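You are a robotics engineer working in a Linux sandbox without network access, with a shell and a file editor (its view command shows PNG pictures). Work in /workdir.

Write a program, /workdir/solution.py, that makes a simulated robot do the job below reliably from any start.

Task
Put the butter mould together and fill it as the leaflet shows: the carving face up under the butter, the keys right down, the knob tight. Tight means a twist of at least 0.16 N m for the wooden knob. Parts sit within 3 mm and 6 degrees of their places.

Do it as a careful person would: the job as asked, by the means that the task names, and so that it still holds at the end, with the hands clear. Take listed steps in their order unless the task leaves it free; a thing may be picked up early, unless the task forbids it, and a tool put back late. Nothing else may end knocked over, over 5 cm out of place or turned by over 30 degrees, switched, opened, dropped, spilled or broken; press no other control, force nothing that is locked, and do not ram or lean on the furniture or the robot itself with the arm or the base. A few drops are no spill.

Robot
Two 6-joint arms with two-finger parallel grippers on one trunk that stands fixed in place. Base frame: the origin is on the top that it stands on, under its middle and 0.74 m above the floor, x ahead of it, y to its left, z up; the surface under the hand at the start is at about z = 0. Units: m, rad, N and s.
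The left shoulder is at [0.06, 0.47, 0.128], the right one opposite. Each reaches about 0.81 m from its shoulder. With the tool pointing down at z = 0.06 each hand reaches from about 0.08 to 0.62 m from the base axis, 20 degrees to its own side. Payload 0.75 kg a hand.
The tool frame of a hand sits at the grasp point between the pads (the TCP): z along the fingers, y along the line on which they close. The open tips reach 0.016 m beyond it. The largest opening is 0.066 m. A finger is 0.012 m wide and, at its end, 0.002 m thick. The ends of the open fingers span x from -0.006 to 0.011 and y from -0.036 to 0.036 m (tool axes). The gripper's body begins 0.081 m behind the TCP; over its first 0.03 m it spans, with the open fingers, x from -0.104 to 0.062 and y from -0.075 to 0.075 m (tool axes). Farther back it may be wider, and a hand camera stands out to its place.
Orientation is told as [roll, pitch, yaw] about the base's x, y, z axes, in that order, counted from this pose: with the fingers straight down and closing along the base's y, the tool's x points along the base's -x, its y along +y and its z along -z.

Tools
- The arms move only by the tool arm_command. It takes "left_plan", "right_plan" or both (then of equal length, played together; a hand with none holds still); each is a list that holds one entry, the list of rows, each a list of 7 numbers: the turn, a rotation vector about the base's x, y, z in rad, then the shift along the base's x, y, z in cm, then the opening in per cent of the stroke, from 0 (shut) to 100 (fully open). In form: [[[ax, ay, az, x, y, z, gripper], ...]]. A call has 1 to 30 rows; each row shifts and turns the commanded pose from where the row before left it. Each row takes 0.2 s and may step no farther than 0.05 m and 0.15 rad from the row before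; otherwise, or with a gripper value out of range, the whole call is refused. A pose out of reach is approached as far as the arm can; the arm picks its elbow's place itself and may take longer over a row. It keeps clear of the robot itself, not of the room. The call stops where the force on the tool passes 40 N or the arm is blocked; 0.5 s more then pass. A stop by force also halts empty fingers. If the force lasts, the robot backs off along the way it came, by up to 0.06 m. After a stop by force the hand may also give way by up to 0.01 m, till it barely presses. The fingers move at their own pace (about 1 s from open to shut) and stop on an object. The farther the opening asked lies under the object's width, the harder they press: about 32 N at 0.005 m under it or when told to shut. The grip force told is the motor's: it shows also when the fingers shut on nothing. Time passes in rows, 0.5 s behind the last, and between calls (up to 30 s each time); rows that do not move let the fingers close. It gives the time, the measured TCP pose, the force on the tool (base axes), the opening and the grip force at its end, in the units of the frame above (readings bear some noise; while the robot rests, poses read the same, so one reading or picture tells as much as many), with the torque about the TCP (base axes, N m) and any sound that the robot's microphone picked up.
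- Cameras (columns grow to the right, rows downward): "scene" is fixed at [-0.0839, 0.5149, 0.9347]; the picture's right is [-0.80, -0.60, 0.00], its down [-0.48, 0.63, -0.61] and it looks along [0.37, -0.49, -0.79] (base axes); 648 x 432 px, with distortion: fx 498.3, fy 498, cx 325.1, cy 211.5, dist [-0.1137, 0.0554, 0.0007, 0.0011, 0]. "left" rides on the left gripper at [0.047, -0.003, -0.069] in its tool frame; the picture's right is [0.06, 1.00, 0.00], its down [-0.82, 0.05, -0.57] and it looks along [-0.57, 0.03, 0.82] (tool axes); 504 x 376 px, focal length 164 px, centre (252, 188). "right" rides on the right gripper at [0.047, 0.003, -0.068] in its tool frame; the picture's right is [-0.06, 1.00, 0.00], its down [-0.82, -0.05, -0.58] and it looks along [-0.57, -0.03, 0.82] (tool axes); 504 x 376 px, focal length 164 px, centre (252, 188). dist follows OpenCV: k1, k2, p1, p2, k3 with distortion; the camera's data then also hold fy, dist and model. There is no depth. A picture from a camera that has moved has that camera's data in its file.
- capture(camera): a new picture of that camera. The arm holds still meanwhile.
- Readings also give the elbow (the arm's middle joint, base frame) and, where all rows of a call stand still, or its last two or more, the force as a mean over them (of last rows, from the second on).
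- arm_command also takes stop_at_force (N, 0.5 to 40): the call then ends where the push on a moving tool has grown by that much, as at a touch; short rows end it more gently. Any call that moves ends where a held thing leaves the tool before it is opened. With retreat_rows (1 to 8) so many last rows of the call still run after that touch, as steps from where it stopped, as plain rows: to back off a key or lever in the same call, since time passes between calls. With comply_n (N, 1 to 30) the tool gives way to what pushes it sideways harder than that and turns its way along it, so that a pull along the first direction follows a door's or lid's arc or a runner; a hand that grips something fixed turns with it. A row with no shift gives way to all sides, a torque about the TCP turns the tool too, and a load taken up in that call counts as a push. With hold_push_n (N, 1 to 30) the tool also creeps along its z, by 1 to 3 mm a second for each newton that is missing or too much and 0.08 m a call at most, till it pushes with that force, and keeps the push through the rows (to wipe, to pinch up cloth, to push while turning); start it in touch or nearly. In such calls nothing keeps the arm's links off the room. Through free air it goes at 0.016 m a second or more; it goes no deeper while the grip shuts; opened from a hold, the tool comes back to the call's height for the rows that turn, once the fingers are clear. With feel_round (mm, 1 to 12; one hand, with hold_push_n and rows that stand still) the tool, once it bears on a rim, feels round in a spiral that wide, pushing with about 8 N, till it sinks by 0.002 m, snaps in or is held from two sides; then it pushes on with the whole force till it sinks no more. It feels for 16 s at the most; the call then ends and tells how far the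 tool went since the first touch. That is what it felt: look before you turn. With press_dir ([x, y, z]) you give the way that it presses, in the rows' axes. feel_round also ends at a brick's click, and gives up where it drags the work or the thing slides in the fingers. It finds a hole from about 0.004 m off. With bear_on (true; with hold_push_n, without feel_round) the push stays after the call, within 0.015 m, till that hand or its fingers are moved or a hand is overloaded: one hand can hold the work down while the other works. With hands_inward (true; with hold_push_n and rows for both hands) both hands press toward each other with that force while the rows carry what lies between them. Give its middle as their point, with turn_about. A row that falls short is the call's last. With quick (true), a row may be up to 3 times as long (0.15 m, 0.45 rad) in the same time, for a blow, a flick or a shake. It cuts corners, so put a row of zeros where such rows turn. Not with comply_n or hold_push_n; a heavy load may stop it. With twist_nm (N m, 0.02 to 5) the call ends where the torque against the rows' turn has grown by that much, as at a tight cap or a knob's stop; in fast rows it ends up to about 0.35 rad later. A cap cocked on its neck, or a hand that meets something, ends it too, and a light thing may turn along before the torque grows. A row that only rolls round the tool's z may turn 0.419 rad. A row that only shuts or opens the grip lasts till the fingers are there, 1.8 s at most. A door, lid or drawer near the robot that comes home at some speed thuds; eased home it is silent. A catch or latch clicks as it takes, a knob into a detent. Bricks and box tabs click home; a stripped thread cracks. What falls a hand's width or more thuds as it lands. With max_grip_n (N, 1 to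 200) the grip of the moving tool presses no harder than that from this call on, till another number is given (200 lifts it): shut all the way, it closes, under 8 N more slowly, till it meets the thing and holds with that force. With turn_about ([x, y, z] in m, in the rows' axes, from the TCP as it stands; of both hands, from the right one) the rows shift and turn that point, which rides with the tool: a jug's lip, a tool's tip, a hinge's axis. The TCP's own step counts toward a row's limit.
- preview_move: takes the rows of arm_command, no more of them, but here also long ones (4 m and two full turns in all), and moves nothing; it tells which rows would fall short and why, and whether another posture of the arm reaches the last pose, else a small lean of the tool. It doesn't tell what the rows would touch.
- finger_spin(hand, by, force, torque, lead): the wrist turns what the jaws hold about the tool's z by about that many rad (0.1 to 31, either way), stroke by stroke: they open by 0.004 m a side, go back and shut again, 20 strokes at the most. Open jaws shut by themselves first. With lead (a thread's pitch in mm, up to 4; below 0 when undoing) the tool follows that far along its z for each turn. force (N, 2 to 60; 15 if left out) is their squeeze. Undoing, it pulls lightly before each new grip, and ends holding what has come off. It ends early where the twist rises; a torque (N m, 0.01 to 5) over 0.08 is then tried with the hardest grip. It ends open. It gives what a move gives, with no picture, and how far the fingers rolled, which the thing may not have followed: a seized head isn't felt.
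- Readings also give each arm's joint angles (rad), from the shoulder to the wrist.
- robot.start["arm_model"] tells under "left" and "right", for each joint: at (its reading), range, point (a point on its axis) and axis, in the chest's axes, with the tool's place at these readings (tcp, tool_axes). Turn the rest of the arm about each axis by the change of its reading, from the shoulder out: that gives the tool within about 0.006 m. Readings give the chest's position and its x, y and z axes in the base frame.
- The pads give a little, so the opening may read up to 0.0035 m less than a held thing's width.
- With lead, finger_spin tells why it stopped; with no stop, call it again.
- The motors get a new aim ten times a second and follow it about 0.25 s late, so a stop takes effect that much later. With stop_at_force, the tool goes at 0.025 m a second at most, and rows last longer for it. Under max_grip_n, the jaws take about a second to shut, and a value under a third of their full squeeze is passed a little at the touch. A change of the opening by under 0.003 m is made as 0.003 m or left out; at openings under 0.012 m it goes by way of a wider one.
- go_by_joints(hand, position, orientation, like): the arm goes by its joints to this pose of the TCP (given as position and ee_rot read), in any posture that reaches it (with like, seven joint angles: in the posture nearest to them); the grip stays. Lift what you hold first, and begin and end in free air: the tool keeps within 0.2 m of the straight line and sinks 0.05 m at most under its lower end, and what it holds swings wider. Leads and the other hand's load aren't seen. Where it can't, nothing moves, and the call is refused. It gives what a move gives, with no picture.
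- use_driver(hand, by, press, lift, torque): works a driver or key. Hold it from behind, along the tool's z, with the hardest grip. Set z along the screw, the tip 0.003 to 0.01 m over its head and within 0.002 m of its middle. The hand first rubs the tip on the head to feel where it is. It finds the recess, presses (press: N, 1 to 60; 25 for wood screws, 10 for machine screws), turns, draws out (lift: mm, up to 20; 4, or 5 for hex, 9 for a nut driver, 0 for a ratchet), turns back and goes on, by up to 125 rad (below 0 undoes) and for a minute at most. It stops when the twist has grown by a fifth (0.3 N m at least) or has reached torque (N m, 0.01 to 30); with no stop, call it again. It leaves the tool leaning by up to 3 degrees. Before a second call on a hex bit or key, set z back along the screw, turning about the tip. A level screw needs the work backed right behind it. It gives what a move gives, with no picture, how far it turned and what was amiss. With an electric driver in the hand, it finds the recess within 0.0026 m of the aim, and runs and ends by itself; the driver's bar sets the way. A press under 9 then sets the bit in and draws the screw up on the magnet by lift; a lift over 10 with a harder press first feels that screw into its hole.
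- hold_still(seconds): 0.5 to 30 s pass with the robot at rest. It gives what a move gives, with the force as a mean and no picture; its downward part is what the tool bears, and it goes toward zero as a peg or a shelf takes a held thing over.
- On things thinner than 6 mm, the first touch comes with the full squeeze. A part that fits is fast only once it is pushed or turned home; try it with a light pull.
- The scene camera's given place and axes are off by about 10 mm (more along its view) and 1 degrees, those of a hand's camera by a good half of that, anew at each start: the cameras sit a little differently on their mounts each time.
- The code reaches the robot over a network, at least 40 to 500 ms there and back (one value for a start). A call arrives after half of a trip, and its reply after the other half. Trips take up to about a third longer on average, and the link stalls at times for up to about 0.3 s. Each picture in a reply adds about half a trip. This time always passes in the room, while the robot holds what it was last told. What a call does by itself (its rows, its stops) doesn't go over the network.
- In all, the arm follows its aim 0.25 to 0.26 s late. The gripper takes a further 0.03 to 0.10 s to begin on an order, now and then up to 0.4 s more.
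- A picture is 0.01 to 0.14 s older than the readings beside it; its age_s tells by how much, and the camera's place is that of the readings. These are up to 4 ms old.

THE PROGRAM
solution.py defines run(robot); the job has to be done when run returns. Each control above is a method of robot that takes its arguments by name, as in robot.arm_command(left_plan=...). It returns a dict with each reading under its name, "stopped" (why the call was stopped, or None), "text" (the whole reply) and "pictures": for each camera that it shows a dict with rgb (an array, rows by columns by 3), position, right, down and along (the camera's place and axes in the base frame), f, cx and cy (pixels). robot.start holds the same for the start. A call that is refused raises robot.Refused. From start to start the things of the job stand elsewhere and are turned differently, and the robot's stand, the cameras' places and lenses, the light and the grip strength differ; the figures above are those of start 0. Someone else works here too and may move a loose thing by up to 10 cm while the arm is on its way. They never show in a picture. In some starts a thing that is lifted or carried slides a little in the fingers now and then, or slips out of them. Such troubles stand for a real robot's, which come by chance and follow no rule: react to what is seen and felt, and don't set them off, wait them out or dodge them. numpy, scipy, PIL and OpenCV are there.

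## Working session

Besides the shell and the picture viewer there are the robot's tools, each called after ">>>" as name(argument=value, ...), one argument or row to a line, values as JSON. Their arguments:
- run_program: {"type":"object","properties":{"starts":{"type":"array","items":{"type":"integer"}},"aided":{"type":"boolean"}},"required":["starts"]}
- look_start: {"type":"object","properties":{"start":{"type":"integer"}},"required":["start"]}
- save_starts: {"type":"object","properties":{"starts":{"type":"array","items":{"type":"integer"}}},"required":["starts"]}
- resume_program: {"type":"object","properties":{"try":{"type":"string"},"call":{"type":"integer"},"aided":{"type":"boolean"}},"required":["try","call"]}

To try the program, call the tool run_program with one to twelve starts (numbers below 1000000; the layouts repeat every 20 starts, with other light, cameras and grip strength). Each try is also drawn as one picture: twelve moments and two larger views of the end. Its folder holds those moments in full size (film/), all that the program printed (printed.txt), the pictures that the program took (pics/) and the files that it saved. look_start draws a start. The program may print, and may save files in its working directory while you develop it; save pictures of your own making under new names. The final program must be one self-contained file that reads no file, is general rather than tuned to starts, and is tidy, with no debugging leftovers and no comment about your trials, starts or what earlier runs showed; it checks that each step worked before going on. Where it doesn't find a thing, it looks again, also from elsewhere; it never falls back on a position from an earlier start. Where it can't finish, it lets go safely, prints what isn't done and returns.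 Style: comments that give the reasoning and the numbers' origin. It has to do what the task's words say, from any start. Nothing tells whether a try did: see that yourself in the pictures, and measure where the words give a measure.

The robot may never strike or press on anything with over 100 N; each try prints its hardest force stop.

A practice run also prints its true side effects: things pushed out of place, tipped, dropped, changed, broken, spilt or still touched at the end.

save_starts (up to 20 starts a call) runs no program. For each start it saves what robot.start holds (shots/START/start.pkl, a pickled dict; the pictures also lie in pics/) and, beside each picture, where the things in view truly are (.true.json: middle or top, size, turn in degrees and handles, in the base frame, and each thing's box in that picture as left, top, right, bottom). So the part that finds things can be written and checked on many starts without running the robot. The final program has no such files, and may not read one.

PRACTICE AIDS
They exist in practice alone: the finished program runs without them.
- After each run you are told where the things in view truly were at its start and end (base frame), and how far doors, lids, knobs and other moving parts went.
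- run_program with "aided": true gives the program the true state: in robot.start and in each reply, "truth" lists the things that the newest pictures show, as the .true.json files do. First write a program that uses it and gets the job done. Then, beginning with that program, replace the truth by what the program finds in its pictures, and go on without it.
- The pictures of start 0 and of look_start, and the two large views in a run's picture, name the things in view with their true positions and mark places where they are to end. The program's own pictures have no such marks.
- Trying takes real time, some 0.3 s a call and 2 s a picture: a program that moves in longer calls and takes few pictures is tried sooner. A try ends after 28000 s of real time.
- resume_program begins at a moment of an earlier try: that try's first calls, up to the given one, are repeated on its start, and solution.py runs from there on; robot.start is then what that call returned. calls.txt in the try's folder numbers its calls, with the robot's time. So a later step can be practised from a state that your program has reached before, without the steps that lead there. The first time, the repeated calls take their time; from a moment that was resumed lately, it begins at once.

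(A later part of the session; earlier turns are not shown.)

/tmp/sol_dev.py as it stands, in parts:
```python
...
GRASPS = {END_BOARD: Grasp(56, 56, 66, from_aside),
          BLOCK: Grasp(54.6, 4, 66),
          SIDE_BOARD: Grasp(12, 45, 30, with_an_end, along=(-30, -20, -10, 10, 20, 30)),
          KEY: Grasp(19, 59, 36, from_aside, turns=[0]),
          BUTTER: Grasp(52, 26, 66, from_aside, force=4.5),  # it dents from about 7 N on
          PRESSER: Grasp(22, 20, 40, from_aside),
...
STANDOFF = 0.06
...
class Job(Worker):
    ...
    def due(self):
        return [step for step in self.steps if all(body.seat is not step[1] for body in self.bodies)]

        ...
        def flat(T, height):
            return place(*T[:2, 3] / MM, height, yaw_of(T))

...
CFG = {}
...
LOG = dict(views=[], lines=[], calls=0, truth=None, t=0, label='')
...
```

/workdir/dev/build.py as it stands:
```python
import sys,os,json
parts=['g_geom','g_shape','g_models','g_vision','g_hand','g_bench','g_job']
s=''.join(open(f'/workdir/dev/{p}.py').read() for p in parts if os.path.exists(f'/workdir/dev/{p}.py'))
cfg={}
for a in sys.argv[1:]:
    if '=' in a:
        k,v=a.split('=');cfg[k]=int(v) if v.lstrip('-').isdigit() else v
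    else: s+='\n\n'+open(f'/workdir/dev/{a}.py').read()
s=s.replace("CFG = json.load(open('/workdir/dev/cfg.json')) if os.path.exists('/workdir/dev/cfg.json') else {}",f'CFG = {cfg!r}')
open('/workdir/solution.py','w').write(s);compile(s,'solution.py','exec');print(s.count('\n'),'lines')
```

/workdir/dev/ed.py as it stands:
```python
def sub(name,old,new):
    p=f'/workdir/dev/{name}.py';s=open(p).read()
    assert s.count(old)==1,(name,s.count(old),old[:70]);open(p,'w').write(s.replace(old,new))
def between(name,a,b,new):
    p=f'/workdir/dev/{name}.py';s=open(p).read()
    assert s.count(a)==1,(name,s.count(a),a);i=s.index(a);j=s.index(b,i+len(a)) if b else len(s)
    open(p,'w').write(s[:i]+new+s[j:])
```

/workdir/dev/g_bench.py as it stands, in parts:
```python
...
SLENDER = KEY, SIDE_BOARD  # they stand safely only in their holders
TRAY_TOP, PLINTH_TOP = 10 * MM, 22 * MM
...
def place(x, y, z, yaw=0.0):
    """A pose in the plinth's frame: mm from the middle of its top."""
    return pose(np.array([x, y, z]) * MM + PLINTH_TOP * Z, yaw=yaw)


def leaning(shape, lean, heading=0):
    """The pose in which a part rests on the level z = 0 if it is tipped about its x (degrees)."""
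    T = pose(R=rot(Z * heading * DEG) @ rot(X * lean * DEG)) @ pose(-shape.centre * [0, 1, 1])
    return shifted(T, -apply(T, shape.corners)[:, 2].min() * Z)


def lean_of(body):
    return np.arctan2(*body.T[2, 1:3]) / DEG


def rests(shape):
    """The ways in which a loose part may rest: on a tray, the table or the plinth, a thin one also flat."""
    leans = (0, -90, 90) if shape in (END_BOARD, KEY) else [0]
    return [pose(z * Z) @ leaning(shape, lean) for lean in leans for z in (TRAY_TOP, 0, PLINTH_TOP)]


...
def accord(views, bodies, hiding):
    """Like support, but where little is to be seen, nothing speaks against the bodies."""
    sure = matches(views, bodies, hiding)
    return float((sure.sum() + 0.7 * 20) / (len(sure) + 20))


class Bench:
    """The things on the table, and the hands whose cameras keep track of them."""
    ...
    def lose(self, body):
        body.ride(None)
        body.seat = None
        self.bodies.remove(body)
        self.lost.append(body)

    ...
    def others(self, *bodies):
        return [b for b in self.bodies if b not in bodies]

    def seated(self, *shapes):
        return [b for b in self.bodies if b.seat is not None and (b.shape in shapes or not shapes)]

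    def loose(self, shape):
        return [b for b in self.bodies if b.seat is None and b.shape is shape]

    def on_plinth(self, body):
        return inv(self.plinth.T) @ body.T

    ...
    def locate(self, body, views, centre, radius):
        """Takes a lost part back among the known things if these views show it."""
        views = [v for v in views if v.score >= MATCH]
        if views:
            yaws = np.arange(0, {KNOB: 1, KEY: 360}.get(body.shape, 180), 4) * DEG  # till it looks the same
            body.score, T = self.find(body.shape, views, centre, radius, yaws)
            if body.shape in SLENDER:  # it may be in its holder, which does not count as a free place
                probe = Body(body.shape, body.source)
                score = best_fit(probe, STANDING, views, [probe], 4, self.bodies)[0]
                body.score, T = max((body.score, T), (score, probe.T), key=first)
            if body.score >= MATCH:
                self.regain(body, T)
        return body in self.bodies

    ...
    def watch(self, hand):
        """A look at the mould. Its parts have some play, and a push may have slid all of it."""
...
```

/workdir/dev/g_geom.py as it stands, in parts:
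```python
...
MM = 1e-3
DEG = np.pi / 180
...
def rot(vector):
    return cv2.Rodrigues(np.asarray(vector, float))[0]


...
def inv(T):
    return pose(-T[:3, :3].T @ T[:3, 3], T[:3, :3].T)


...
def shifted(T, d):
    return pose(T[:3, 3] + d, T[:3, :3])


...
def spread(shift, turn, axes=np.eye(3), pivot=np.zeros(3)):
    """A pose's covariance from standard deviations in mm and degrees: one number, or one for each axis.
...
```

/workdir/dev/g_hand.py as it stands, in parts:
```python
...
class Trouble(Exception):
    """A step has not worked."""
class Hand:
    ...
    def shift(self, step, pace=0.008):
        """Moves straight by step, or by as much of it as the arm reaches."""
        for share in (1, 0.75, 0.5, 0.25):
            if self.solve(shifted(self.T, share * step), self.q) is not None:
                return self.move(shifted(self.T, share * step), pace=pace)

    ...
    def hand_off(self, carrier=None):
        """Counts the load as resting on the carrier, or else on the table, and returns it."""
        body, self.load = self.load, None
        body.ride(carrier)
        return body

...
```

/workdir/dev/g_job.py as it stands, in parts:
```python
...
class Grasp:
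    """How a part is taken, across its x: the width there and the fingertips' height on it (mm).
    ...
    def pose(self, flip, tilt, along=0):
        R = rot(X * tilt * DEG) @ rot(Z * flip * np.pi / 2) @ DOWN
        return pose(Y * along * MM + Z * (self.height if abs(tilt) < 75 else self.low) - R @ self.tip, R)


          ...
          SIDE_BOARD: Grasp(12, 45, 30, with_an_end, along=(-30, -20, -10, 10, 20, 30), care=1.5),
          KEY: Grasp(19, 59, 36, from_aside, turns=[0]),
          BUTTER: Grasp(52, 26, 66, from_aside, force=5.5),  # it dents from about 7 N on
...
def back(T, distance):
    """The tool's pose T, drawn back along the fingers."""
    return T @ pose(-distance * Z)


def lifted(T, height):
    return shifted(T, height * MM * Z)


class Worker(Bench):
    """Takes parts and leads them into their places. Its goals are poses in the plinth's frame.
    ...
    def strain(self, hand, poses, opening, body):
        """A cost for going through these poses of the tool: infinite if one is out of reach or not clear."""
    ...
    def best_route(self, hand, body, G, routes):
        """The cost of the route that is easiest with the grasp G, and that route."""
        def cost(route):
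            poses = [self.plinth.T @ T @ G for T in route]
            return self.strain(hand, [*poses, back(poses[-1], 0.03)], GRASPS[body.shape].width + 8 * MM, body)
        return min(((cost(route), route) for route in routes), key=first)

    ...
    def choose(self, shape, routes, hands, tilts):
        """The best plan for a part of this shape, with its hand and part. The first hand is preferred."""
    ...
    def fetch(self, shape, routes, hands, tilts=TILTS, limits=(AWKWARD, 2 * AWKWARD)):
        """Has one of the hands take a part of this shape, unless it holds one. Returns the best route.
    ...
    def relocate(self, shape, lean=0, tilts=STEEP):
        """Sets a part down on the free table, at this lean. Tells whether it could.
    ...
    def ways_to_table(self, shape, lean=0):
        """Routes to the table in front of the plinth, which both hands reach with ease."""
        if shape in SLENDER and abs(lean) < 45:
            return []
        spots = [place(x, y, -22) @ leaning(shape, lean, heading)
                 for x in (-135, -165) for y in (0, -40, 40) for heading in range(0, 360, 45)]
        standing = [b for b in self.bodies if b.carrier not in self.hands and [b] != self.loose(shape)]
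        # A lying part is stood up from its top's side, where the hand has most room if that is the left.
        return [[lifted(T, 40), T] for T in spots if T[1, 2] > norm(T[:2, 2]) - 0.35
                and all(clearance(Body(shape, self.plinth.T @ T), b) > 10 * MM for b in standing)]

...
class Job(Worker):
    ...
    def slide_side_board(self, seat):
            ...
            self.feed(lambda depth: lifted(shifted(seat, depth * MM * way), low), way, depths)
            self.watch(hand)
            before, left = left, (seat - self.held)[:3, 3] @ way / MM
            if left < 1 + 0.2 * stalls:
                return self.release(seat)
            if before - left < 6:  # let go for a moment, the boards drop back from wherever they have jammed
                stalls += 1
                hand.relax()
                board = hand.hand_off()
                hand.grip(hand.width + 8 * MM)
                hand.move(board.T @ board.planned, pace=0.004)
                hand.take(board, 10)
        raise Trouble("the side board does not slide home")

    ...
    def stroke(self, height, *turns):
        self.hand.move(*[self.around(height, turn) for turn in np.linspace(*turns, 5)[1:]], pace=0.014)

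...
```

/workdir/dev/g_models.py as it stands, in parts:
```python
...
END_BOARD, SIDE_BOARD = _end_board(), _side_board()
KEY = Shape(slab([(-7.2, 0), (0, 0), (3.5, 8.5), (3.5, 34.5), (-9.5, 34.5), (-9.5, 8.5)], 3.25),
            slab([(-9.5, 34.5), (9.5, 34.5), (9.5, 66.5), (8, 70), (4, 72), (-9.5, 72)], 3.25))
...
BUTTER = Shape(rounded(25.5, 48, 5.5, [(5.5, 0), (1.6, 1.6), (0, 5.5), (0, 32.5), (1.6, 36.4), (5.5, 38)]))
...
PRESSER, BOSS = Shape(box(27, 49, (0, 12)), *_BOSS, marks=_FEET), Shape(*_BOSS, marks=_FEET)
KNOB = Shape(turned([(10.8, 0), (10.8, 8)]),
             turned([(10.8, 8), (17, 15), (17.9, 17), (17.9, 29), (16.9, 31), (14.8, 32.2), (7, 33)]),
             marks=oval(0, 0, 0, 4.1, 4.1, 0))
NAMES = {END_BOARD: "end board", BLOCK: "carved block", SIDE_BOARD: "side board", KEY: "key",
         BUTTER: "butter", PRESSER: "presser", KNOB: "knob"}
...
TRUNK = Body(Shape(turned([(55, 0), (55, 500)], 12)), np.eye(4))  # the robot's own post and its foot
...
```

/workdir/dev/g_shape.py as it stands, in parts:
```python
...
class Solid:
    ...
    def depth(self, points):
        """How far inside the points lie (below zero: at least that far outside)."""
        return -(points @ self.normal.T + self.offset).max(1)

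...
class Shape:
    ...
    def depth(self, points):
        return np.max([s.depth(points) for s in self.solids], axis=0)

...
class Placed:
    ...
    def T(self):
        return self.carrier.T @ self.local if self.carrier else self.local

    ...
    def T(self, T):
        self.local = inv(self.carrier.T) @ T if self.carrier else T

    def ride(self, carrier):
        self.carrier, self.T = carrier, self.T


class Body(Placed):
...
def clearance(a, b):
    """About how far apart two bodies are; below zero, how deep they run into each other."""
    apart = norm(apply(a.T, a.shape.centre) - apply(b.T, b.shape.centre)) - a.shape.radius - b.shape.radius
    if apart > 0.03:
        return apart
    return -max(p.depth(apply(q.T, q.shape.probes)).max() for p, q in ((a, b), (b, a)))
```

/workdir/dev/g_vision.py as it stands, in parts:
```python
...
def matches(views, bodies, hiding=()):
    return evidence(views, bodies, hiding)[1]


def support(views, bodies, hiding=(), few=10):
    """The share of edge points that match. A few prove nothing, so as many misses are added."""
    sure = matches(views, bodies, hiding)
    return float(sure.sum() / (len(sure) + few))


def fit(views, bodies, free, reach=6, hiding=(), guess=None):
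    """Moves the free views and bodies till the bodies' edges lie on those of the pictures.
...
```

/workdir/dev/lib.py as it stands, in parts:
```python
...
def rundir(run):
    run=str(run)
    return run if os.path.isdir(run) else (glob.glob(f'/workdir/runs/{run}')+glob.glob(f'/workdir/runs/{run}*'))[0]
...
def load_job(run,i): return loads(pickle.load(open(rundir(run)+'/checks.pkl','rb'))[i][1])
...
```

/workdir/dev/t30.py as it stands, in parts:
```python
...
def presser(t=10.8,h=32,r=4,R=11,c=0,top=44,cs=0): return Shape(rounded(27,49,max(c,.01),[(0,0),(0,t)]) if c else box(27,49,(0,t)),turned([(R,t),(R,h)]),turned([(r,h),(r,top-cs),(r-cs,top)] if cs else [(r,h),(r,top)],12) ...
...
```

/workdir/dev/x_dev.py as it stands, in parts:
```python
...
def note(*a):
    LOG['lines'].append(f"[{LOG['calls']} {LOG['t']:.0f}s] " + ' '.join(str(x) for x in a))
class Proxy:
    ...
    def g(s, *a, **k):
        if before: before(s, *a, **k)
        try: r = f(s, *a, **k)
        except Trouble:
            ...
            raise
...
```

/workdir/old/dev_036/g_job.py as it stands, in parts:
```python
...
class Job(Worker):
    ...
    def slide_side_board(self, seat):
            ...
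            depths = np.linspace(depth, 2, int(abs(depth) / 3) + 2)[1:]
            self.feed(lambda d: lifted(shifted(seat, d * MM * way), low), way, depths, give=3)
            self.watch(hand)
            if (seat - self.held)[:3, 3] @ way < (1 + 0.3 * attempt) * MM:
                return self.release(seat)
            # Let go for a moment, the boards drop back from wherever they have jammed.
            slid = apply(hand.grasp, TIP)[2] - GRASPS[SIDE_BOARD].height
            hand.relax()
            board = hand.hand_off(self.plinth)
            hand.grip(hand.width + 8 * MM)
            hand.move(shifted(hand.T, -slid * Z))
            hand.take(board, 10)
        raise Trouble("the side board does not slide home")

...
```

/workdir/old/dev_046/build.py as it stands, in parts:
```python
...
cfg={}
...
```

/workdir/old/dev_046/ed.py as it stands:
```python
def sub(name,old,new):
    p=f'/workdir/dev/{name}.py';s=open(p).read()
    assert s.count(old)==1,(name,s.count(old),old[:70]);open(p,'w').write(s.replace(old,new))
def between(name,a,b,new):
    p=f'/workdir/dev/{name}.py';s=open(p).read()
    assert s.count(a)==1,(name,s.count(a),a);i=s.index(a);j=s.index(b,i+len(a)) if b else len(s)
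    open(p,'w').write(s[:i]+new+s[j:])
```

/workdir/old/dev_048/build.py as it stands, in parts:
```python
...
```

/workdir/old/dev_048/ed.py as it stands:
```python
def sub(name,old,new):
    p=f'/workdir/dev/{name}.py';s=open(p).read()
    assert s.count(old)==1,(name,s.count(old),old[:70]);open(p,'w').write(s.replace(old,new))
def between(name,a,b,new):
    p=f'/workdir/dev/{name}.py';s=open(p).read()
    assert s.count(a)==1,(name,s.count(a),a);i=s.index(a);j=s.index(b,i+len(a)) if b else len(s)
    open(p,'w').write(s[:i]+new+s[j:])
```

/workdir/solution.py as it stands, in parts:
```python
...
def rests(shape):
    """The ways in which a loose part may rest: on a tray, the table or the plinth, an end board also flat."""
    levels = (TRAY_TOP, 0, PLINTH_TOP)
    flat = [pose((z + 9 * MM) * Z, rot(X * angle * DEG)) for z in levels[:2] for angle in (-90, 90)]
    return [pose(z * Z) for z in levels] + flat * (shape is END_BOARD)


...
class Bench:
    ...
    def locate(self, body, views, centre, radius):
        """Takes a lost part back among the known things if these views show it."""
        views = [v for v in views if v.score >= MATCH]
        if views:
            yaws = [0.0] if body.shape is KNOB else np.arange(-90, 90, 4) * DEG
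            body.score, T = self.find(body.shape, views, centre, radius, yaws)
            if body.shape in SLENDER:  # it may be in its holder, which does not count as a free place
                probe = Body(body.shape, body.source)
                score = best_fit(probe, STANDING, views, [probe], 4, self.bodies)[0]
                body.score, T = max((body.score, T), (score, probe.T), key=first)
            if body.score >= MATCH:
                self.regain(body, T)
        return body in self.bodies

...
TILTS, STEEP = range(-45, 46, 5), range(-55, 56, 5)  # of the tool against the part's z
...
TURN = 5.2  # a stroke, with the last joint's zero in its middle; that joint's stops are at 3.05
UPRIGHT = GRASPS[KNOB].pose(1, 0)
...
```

```bash
cd /workdir; python3 - <<'E'
exec(open('/workdir/dev/ed.py').read())
sub('g_job','board = hand.hand_off()','board = hand.hand_off(self.plinth)')
sub('g_job','KEY: Grasp(19, 59, 36, from_aside, turns=[0]),','KEY: Grasp(19, 59, 36, from_aside, along=(0, -2.5, 2.5), turns=[0]),  # off its middle if it lies flat')
E
cat > dev/ef.py <<'E'
"""simulated fetch of lying parts, without physics"""
exec(open('/workdir/dev/lib.py').read())
import time,sys,re
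run,name,seed,n=sys.argv[1],sys.argv[2],int(sys.argv[3]),int(sys.argv[4]);rng=np.random.default_rng(seed)
shape={v:k for k,v in NAMES.items()}[name];log=open(rundir(run)+'/log.txt').read();step=int(re.findall(r'===== (\d+) '+name,log)[-1])
out=[]
def pick(s,hand,body,G):
    hand.load=body;body.ride(hand);body.local=inv(G);out.append(f"{hand.side[0]}{np.arctan2(G[1,2],-G[2,2])/DEG:.0f}");s.hand=hand
def set_down(s,T):
    b=s.hand.hand_off();b.T=s.plinth.T@T;out.append(f"->{lean_of(b):.0f}")
    if shape is KNOB and abs(lean_of(b)-78)<1: b.T=b.T@pose(KNOB.centre,rot(X*-11*DEG))@pose(-KNOB.centre)
Worker.pick=pick;Worker.set_down=set_down;Bench.use=lambda s,h:setattr(s,'hand',h)
for k in range(n):
    j=load_job(run,step);b=j.loose(shape)[0];seat=j.due()[0][1]
    while True:
        x,y,yaw=rng.uniform(0.1,0.48),rng.uniform(-0.1,0.42) if shape is END_BOARD else rng.uniform(-0.4,0.15),rng.uniform(-180,180)
        lean=rng.choice([67,67,180] if shape is KNOB else [-90,90]);ok=False
        for z in (0,TRAY_TOP,PLINTH_TOP):
            b.T=pose([x,y,z])@leaning(shape,lean,yaw)
            if min(clearance(b,o) for o in j.others(b)+[j.leaflet,TRUNK])>-1*MM and (z==0 or any(o.depth(np.array([[x,y,z-2*MM]]))[0]>0 for o in j.others(b))): ok=True;break
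        if ok: break
    out.clear();t=time.time()
    try:
        if shape is END_BOARD: j.fetch(shape,[[lifted(seat,25),seat]],j.hands)
        elif shape is KEY: j.fetch(KEY, [[lifted(seat, 45) @ pose(5 * MM * X), seat]], j.hands[::-1])
        else:
            for _ in range(5):
                l=np.arccos(b.T[2,2])/DEG
                if l<30: break
                if not (j.relocate(KNOB, 78, range(-134, -121, 2)) if l > 135 else j.relocate(KNOB)): raise Trouble('no')
            else: raise Trouble('loop')
    except Trouble as e: out.append('FAIL '+str(e)[:8])
    print(f'{x:.2f} {y:.2f} {z*1000:.0f} h{yaw:.0f} l{lean}',*out,f'{time.time()-t:.0f}s',flush=True)
E
export OMP_NUM_THREADS=1 OPENBLAS_NUM_THREADS=1; (timeout 570 sh -c 'python3 dev/ef.py 054_start135 "end board" 1 14; python3 dev/ef.py 054_start129 "end board" 2 14; python3 dev/ef.py 054_start129 "key" 2 12' > /tmp/a.txt 2>&1 &  timeout 570 sh -c 'python3 dev/ef.py 054_start135 knob 1 12; python3 dev/ef.py 054_start129 knob 2 12;python3 dev/ef.py 054_start124 knob 3 12' > /tmp/b.txt 2>&1; wait); paste /tmp/a.txt /tmp/b.txt | column -t -s$'\t'
```

```text
bash: column: command not found
```

```bash
cd /workdir; paste -d'|' /tmp/a.txt /tmp/b.txt
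```

```text
0.18 0.04 0 h90 l-90 l90 ->-90 l-45 3s|0.22 -0.17 10 h118 l180 r-132 ->78 l20 ->0 27s
0.12 0.23 0 h127 l-90 l90 ->-90 l-45 3s|0.30 -0.22 10 h104 l180 r-134 ->78 l20 ->0 29s
0.41 0.26 10 h103 l90 l-90 ->90 l-55 ->0 l-10 6s|0.22 -0.15 10 h-132 l67 l30 ->0 17s
0.40 -0.00 22 h-151 l-90 r70 ->-90 l-45 4s|0.18 -0.26 0 h90 l67 r20 ->-0 13s
0.42 0.35 10 h136 l-90 l90 ->-90 l-45 4s|0.21 -0.13 10 h173 l180 r-132 ->78 l20 ->0 29s
0.16 0.15 0 h142 l90 l-45 1s|0.38 -0.10 10 h-80 l180 r-134 ->78 l20 ->0 31s
0.45 0.33 10 h139 l-90 l-45 1s|0.16 0.13 0 h6 l67 l-30 ->-0 8s
0.19 0.30 10 h-104 l90 l-45 0s|0.45 -0.38 10 h10 l180 r-132 ->78 l20 ->0 26s
0.17 0.11 0 h-178 l90 l-45 1s|0.12 -0.05 0 h127 l67 l30 ->0 25s
0.26 -0.04 22 h48 l-90 l-40 1s|0.33 -0.26 10 h122 l67 r-25 ->0 10s
0.24 0.28 10 h55 l-90 l-45 0s|0.41 -0.02 22 h103 l180 r-130 ->78 l-50 ->-0 48s
0.43 0.23 10 h112 l-90 l-45 1s|0.40 -0.29 10 h-151 l67 r15 ->0 13s
0.20 0.30 10 h71 l90 l50 ->-0 l-10 3s|0.12 -0.25 0 h57 l67 r30 ->-0 20s
0.24 0.12 22 h59 l-90 l-40 0s|0.16 -0.16 0 h61 l67 r-40 ->0 32s
0.12 0.04 0 h57 l-90 l110 ->-90 l-55 ->-0 l-10 6s|0.26 -0.05 22 h168 l180 r-128 ->78 l55 ->0 44s
0.16 0.12 0 h61 l90 l-45 0s|0.29 0.09 10 h99 l180 r-132 ->78 l55 ->0 44s
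0.14 -0.05 0 h-107 l-90 r55 ->-0 l-10 5s|0.45 -0.14 0 h70 l67 r45 ->-0 22s
0.30 0.01 22 h-144 l-90 l90 ->-90 l90 ->-90 l-35 8s|0.14 -0.34 0 h-107 l67 r-20 ->0 16s
0.11 0.27 0 h-16 l-90 l-45 1s|0.36 0.07 10 h52 l180 l-180 ->-180 r-134 ->78 l45 ->0 53s
0.42 0.10 10 h171 l90 l-55 ->-0 l-10 5s|0.27 0.09 10 h41 l180 r-128 ->78 l45 ->0 41s
0.17 -0.01 0 h37 l-90 l90 ->-90 l-35 3s|
0.14 -0.09 0 h120 l-90 r40 1s|
0.27 0.15 10 h43 l-90 l90 ->-90 l-35 3s|
0.33 0.16 10 h167 l90 l-90 ->90 l55 ->0 l-10 8s|
0.21 0.38 10 h102 l-90 l-45 0s|
0.10 0.05 0 h-176 l90 FAIL there is 2s|
0.14 -0.07 0 h173 l90 l-40 1s|
0.16 0.01 0 h-21 l90 r40 1s|
0.12 -0.25 0 h57 l-90 r90 ->-90 l90 ->-90 FAIL there is 16s|
0.16 -0.16 0 h61 l90 r-90 ->90 l-90 ->90 FAIL there is 17s|
0.26 -0.05 22 h168 l90 FAIL there is 4s|
0.29 0.09 10 h99 l90 l-90 ->90 l-90 ->90 FAIL there is 16s|
0.45 -0.14 0 h70 l-90 r110 ->-90 l90 ->-90 FAIL there is 19s|
0.14 -0.34 0 h-107 l-90 r90 ->-90 l90 ->-90 FAIL there is 16s|
0.36 0.07 10 h52 l90 l-110 ->90 l-90 ->90 FAIL there is 12s|
0.25 -0.12 22 h34 l-90 l70 ->-90 l90 ->-90 FAIL there is 18s|
0.27 0.09 10 h41 l90 l-90 ->90 l-90 ->90 FAIL there is 15s|
0.30 -0.28 10 h-144 l-90 r90 ->-90 l90 ->-90 FAIL there is 15s|
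0.11 -0.01 0 h-16 l-90 l50 ->-90 l90 ->-90 FAIL there is 13s|
0.17 -0.30 0 h37 l-90 r90 ->-90 l90 ->-90 FAIL there is 15s|
```

```bash
cd /workdir; cat > dev/ky.py <<'E'
exec(open('/workdir/dev/lib.py').read())
for step in (13,14,15,16):
  j=load_job('054_start129',step);b=j.loose(KEY)[0];seat=j.due()[0][1];g=GRASPS[KEY];routes=[[lifted(seat, 45) @ pose(5 * MM * X), seat]]
  print(seat[:3,3]/MM)
  for h in j.hands:
    print(h.side,[f"{t}:{min(j.best_route(h,b,g.pose(f,t,np.sign(t)*a),routes)[0] for f in (1,-1) for a in (0,2.5,-2.5)):.1f}" for t in (-55,-45,-35,-25,25,35,45,55)])
b.T=j.plinth.T@place(-135,0,-22)@leaning(KEY,-90,0);print(b.T)
for h in j.hands:
    print(h.side,[f"{t}:{min(j.strain(h,[T, back(T, STANDOFF), lifted(T, 40)],g.opening,b) for f in (1,-1) for a in (0,2.5,-2.5) for T in [b.T@g.pose(f,t,a)]):.1f}" for t in (25,35,45,55,70,90)])
E
export OMP_NUM_THREADS=1 OPENBLAS_NUM_THREADS=1; python3 dev/ky.py
```

```text
[49.5 59.  30. ]
left ['-55:2.1', '-45:2.0', '-35:1.7', '-25:1.5', '25:inf', '35:inf', '45:inf', '55:inf']
right ['-55:inf', '-45:inf', '-35:inf', '-25:inf', '25:1.5', '35:1.8', '45:2.0', '55:inf']
[-49.5  59.   30. ]
left ['-55:inf', '-45:inf', '-35:inf', '-25:inf', '25:1.7', '35:1.9', '45:2.2', '55:2.3']
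right ['-55:inf', '-45:2.2', '-35:1.9', '-25:1.7', '25:inf', '35:inf', '45:inf', '55:inf']
[ 49.5 -59.   30. ]
left ['-55:inf', '-45:3.2', '-35:inf', '-25:inf', '25:inf', '35:inf', '45:inf', '55:inf']
right ['-55:inf', '-45:inf', '-35:1.9', '-25:1.6', '25:1.6', '35:1.9', '45:2.1', '55:2.3']
[-49.5 -59.   30. ]
left ['-55:inf', '-45:inf', '-35:inf', '-25:inf', '25:1.9', '35:1.9', '45:inf', '55:inf']
right ['-55:2.4', '-45:2.2', '-35:2.0', '-25:1.7', '25:1.7', '35:1.9', '45:inf', '55:inf']
[[ 1.   -0.    0.07  0.18]
 [-0.07 -0.    1.   -0.1 ]
 [-0.   -1.   -0.    0.  ]
 [ 0.    0.    0.    1.  ]]
left ['25:inf', '35:inf', '45:1.9', '55:2.5', '70:inf', '90:1.8']
right ['25:inf', '35:inf', '45:inf', '55:inf', '70:inf', '90:1.8']
```

```bash
cd /workdir; python3 - <<'E'
exec(open('/workdir/dev/ed.py').read())
sub('g_job','KEY: Grasp(19, 59, 36, from_aside, along=(0, -2.5, 2.5), turns=[0]),  # off its middle if it lies flat','KEY: Grasp(19, 59, 36, from_aside, turns=[0]),')
sub('g_job','if shape in SLENDER and abs(lean) < 45:','if shape in SLENDER:')
sub('g_bench','''yaws = np.arange(0, {KNOB: 1, KEY: 360}.get(body.shape, 180), 4) * DEG  # till it looks the same''','''yaws = [0.0] if body.shape is KNOB else np.arange(-90, 90, 4) * DEG''')
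sub('g_bench','''a thin one also flat."""
    leans = (0, -90, 90) if shape in (END_BOARD, KEY) else [0]''','''an end board also flat."""
    leans = (0, -90, 90) if shape is END_BOARD else [0]''')
E
cat > dev/bs.py <<'E'
exec(open('/workdir/dev/lib.py').read())
import re
for d in sorted(glob.glob('/workdir/runs/05[24]_*')):
    log=open(d+'/log.txt').read();o=[]
    for name in ('knob','presser'):
        st=re.findall(r'===== (\d+) '+name,log)
        if not st: continue
        j=load_job(d,int(st[0]));boss=Body(BOSS,j.plinth.T@place(0,0,50));pr=j.seated(PRESSER)
        oth=j.others(*pr)
        fit(j.views,[boss],{boss:spread([1,1,0.3],0.1)},3,oth)
        P=Body(PRESSER,boss.T);b=j.seated(BUTTER)[0]
        o.append(f"{name} n{len(j.views)} boss {support(j.views,[boss],oth):.2f} ({len(matches(j.views,[boss],oth))}) presser {support(j.views,[P],oth):.2f} butter {support(j.views,[b],j.others(b,*pr)):.2f}")
    print(d[-12:],' | '.join(o))
E
export OMP_NUM_THREADS=1 OPENBLAS_NUM_THREADS=1; python3 dev/bs.py; cat dev/x_drop.py
```

```text
052_start105 knob n2 boss 0.69 (185) presser 0.81 butter 0.19 | presser n2 boss 0.11 (186) presser 0.39 butter 0.43
052_start106 knob n2 boss 0.70 (208) presser 0.77 butter 0.26 | presser n2 boss 0.14 (209) presser 0.42 butter 0.78
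052_start116 knob n2 boss 0.70 (186) presser 0.79 butter 0.31 | presser n2 boss 0.17 (193) presser 0.37 butter 0.68
052_start117 knob n2 boss 0.75 (193) presser 0.85 butter 0.24 | presser n2 boss 0.11 (189) presser 0.41 butter 0.66
052_start118 knob n2 boss 0.75 (190) presser 0.83 butter 0.27 | presser n2 boss 0.14 (189) presser 0.54 butter 0.65
052_start119 knob n2 boss 0.70 (186) presser 0.80 butter 0.28 | presser n2 boss 0.15 (185) presser 0.53 butter 0.51
052_start120 knob n2 boss 0.67 (186) presser 0.80 butter 0.22 | presser n2 boss 0.16 (189) presser 0.49 butter 0.75
052_start121 knob n2 boss 0.73 (187) presser 0.81 butter 0.33 | presser n2 boss 0.18 (196) presser 0.47 butter 0.62
052_start122 knob n2 boss 0.75 (192) presser 0.84 butter 0.27 | presser n2 boss 0.13 (192) presser 0.44 butter 0.71
052_start123 knob n2 boss 0.72 (200) presser 0.83 butter 0.28 | presser n2 boss 0.16 (203) presser 0.46 butter 0.35
054_start124 knob n2 boss 0.69 (203) presser 0.77 butter 0.28 | presser n2 boss 0.11 (202) presser 0.38 butter 0.68
054_start129 knob n2 boss 0.75 (182) presser 0.85 butter 0.31 | presser n2 boss 0.12 (179) presser 0.48 butter 0.54
054_start130 
054_start134 knob n2 boss 0.67 (181) presser 0.81 butter 0.23 | presser n2 boss 0.11 (183) presser 0.47 butter 0.47
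054_start135 knob n2 boss 0.75 (198) presser 0.83 butter 0.29 | presser n2 boss 0.12 (208) presser 0.41 butter 0.72
054_start136 knob n2 boss 0.72 (204) presser 0.82 butter 0.28 | presser n2 boss 0.25 (204) presser 0.54 butter 0.55
054_start137 knob n2 boss 0.70 (184) presser 0.82 butter 0.27 | presser n2 boss 0.15 (185) presser 0.48 butter 0.65
054_start138 knob n2 boss 0.71 (218) presser 0.82 butter 0.25 | presser n2 boss 0.09 (215) presser 0.44 butter 0.45
def _tr():
    t=[t for t in LOG['truth'] if t['name']=='butter block']
    return np.r_[np.array(t[0]['centre'])/MM,t[0]['yaw'],t[0]['tilt']] if t else np.full(5,np.nan)
def run(robot):
    install(); robot=Proxy(robot); LOG.update(i=0, checks={}, steps=[], troubles=0); job=Job(robot); job.survey(); R=[]
    V=CFG.get('variants','ABCDE')
    for n in range(CFG.get('n',20)):
        v=V[n%len(V)]; GRASPS[BUTTER].height=(31 if v in 'DF' else 26)*MM; T=place(0,0,21 if v in 'DF' else 27)
        try:
            while job.lost: job.search(job.lost[0],place(0,0,0))
            job.fetch(BUTTER,[[lifted(T,30),T]],[job.right],[-10,10] if n else TILTS); hand=job.hand
            job.hover(lambda: lifted(T,12)); job.bring(T); job.watch(hand); a=_tr(); w=hand.width
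            hand.relax(); body=hand.hand_off()
            if v in 'BF':
                with contextlib.suppress(Trouble): hand.grip(0,max_grip_n=1)
                with contextlib.suppress(Trouble): hand.grip(0,max_grip_n=1)
            if v=='E':
                with contextlib.suppress(Trouble): hand.grip(0,max_grip_n=2.5)
            if v=='C': hand.grip(w+3.1*MM)
            w2=hand.width
            hand.grip(w+6*MM); body.T=lifted(body.T,-(body.T[2,3]/MM-22)); hand.back_off()
            try: job.check_loose(hand,body,spread([3,3,0.5],[0.5,0.5,3]))
            finally: R.append((v,_tr()-a,a[4],w/MM,w2/MM))
        except Trouble as t:
            note('TROUBLE',t)
            with contextlib.suppress(Trouble): job.recover()
    pickle.dump(R,open('drop.pkl','wb')); open('log.txt','w').write('\n'.join(LOG['lines'])+'\n')
```

```bash
cd /workdir; python3 - <<'E'
exec(open('/workdir/dev/ed.py').read())
between('g_job','''        presser = self.seated(PRESSER)[0]
        boss = Body(BOSS''','    def stand_up','''        presser = self.seated(PRESSER)[0]
        boss, hiding = Body(BOSS, self.plinth.T @ presser.seat), self.others(presser, self.hand.load)
        fit(self.views, [boss], {boss: spread([1, 1, 0.3], 0.1)}, 3, hiding)
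        if accord(self.views, [boss], hiding) < 0.4:
            self.lose(presser)
            raise Trouble("the presser is not in its seat")
        return shifted(seat, self.on_plinth(boss)[:3, 3] * [1, 1, 0])

''')
E
cat > dev/x_flat.py <<'E'
# ---- experiment: an end board is laid flat in an awkward place; the first pecks of the knob are rejected
def _setup(job):
    rng = np.random.default_rng(int(abs(job.hands[0].q[0]) * 1e6) % 100000)
    LOG['label'] = 'setup'
    b = max(job.loose(END_BOARD), key=lambda b: -b.T[1, 3]); other = [o for o in job.loose(END_BOARD) if o is not b]
    loose = job.loose; job.loose = lambda s: [b] if s is END_BOARD else loose(s)
    try:
        job.relocate(END_BOARD, -90)
        for _ in range(40):
            x, y, yaw = rng.uniform(0.12, 0.45), rng.uniform(-0.1, 0.42), rng.uniform(-180, 180); keep = b.T; ok = False
            for z in (0, TRAY_TOP):
                b.T = T = pose([x, y, z]) @ leaning(END_BOARD, lean_of(Body(END_BOARD, keep)), yaw)
                c = b.corners; c = c[c[:, 2] < c[:, 2].min() + 2 * MM] - 3 * MM * Z
                if min(clearance(b, o) for o in job.others(b) + [job.leaflet, TRUNK]) > -1 * MM and (z == 0 or any((o.depth(c) > 0).all() for o in job.others(b))): ok = True; break
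            ok = ok and job.choose(END_BOARD, job.ways_to_table(END_BOARD), job.hands, STEEP)[0] == np.inf
            b.T = keep
            if ok:
                R = inv(job.plinth.T) @ T; ways = [[lifted(R, 40), R]]; tilts = np.arange(-40, 41, 20) - lean_of(b)
                if job.choose(END_BOARD, ways, job.hands, tilts)[0] < np.inf:
                    job.set_down(job.fetch(END_BOARD, ways, job.hands, tilts, limits=())[-1]); note('LAID', x, y, z, yaw); job.lose(b); break
    finally: del job.loose
_adv = Job.advance
def _adv2(job):
    if job.mapped and not LOG.get('laid') and CFG.get('flat'):
        LOG['laid'] = True; _setup(job); return True
    return _adv(job)
Job.advance = _adv2
_tt = Job.takes_thread
def _tt2(self):
    LOG['pecks'] = LOG.get('pecks', 0) + 1
    if LOG['pecks'] > CFG.get('reject', 0): return _tt(self)
    hand = self.hand; height = 6.5 + (hand.grasp - UPRIGHT)[2, 3] / MM
    def tell(tag):
        self.watch(hand); t = {t['name']: t['centre'] for t in LOG['truth']}
        note('REJ', tag, (self.held - self.stud)[:3, 3] / MM, 'knob', t.get('wooden knob', [0] * 3)[2] * 1000 - 120.5, 'presser', t.get('presser plate', [0] * 3)[2] * 1000 - 93.7)
    self.stroke(height, 0, TURN); tell('in')
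    self.stroke(height + 2.5, TURN, -0.3); tell('back')
    hand.shift(6 * MM * Z, pace=0.004); tell('up')
    return False
Job.takes_thread = _tt2
E
python3 dev/build.py x_dev x_flat flat=1 reject=2 troubles=7 calls=1300
```

```text
2237 lines
```

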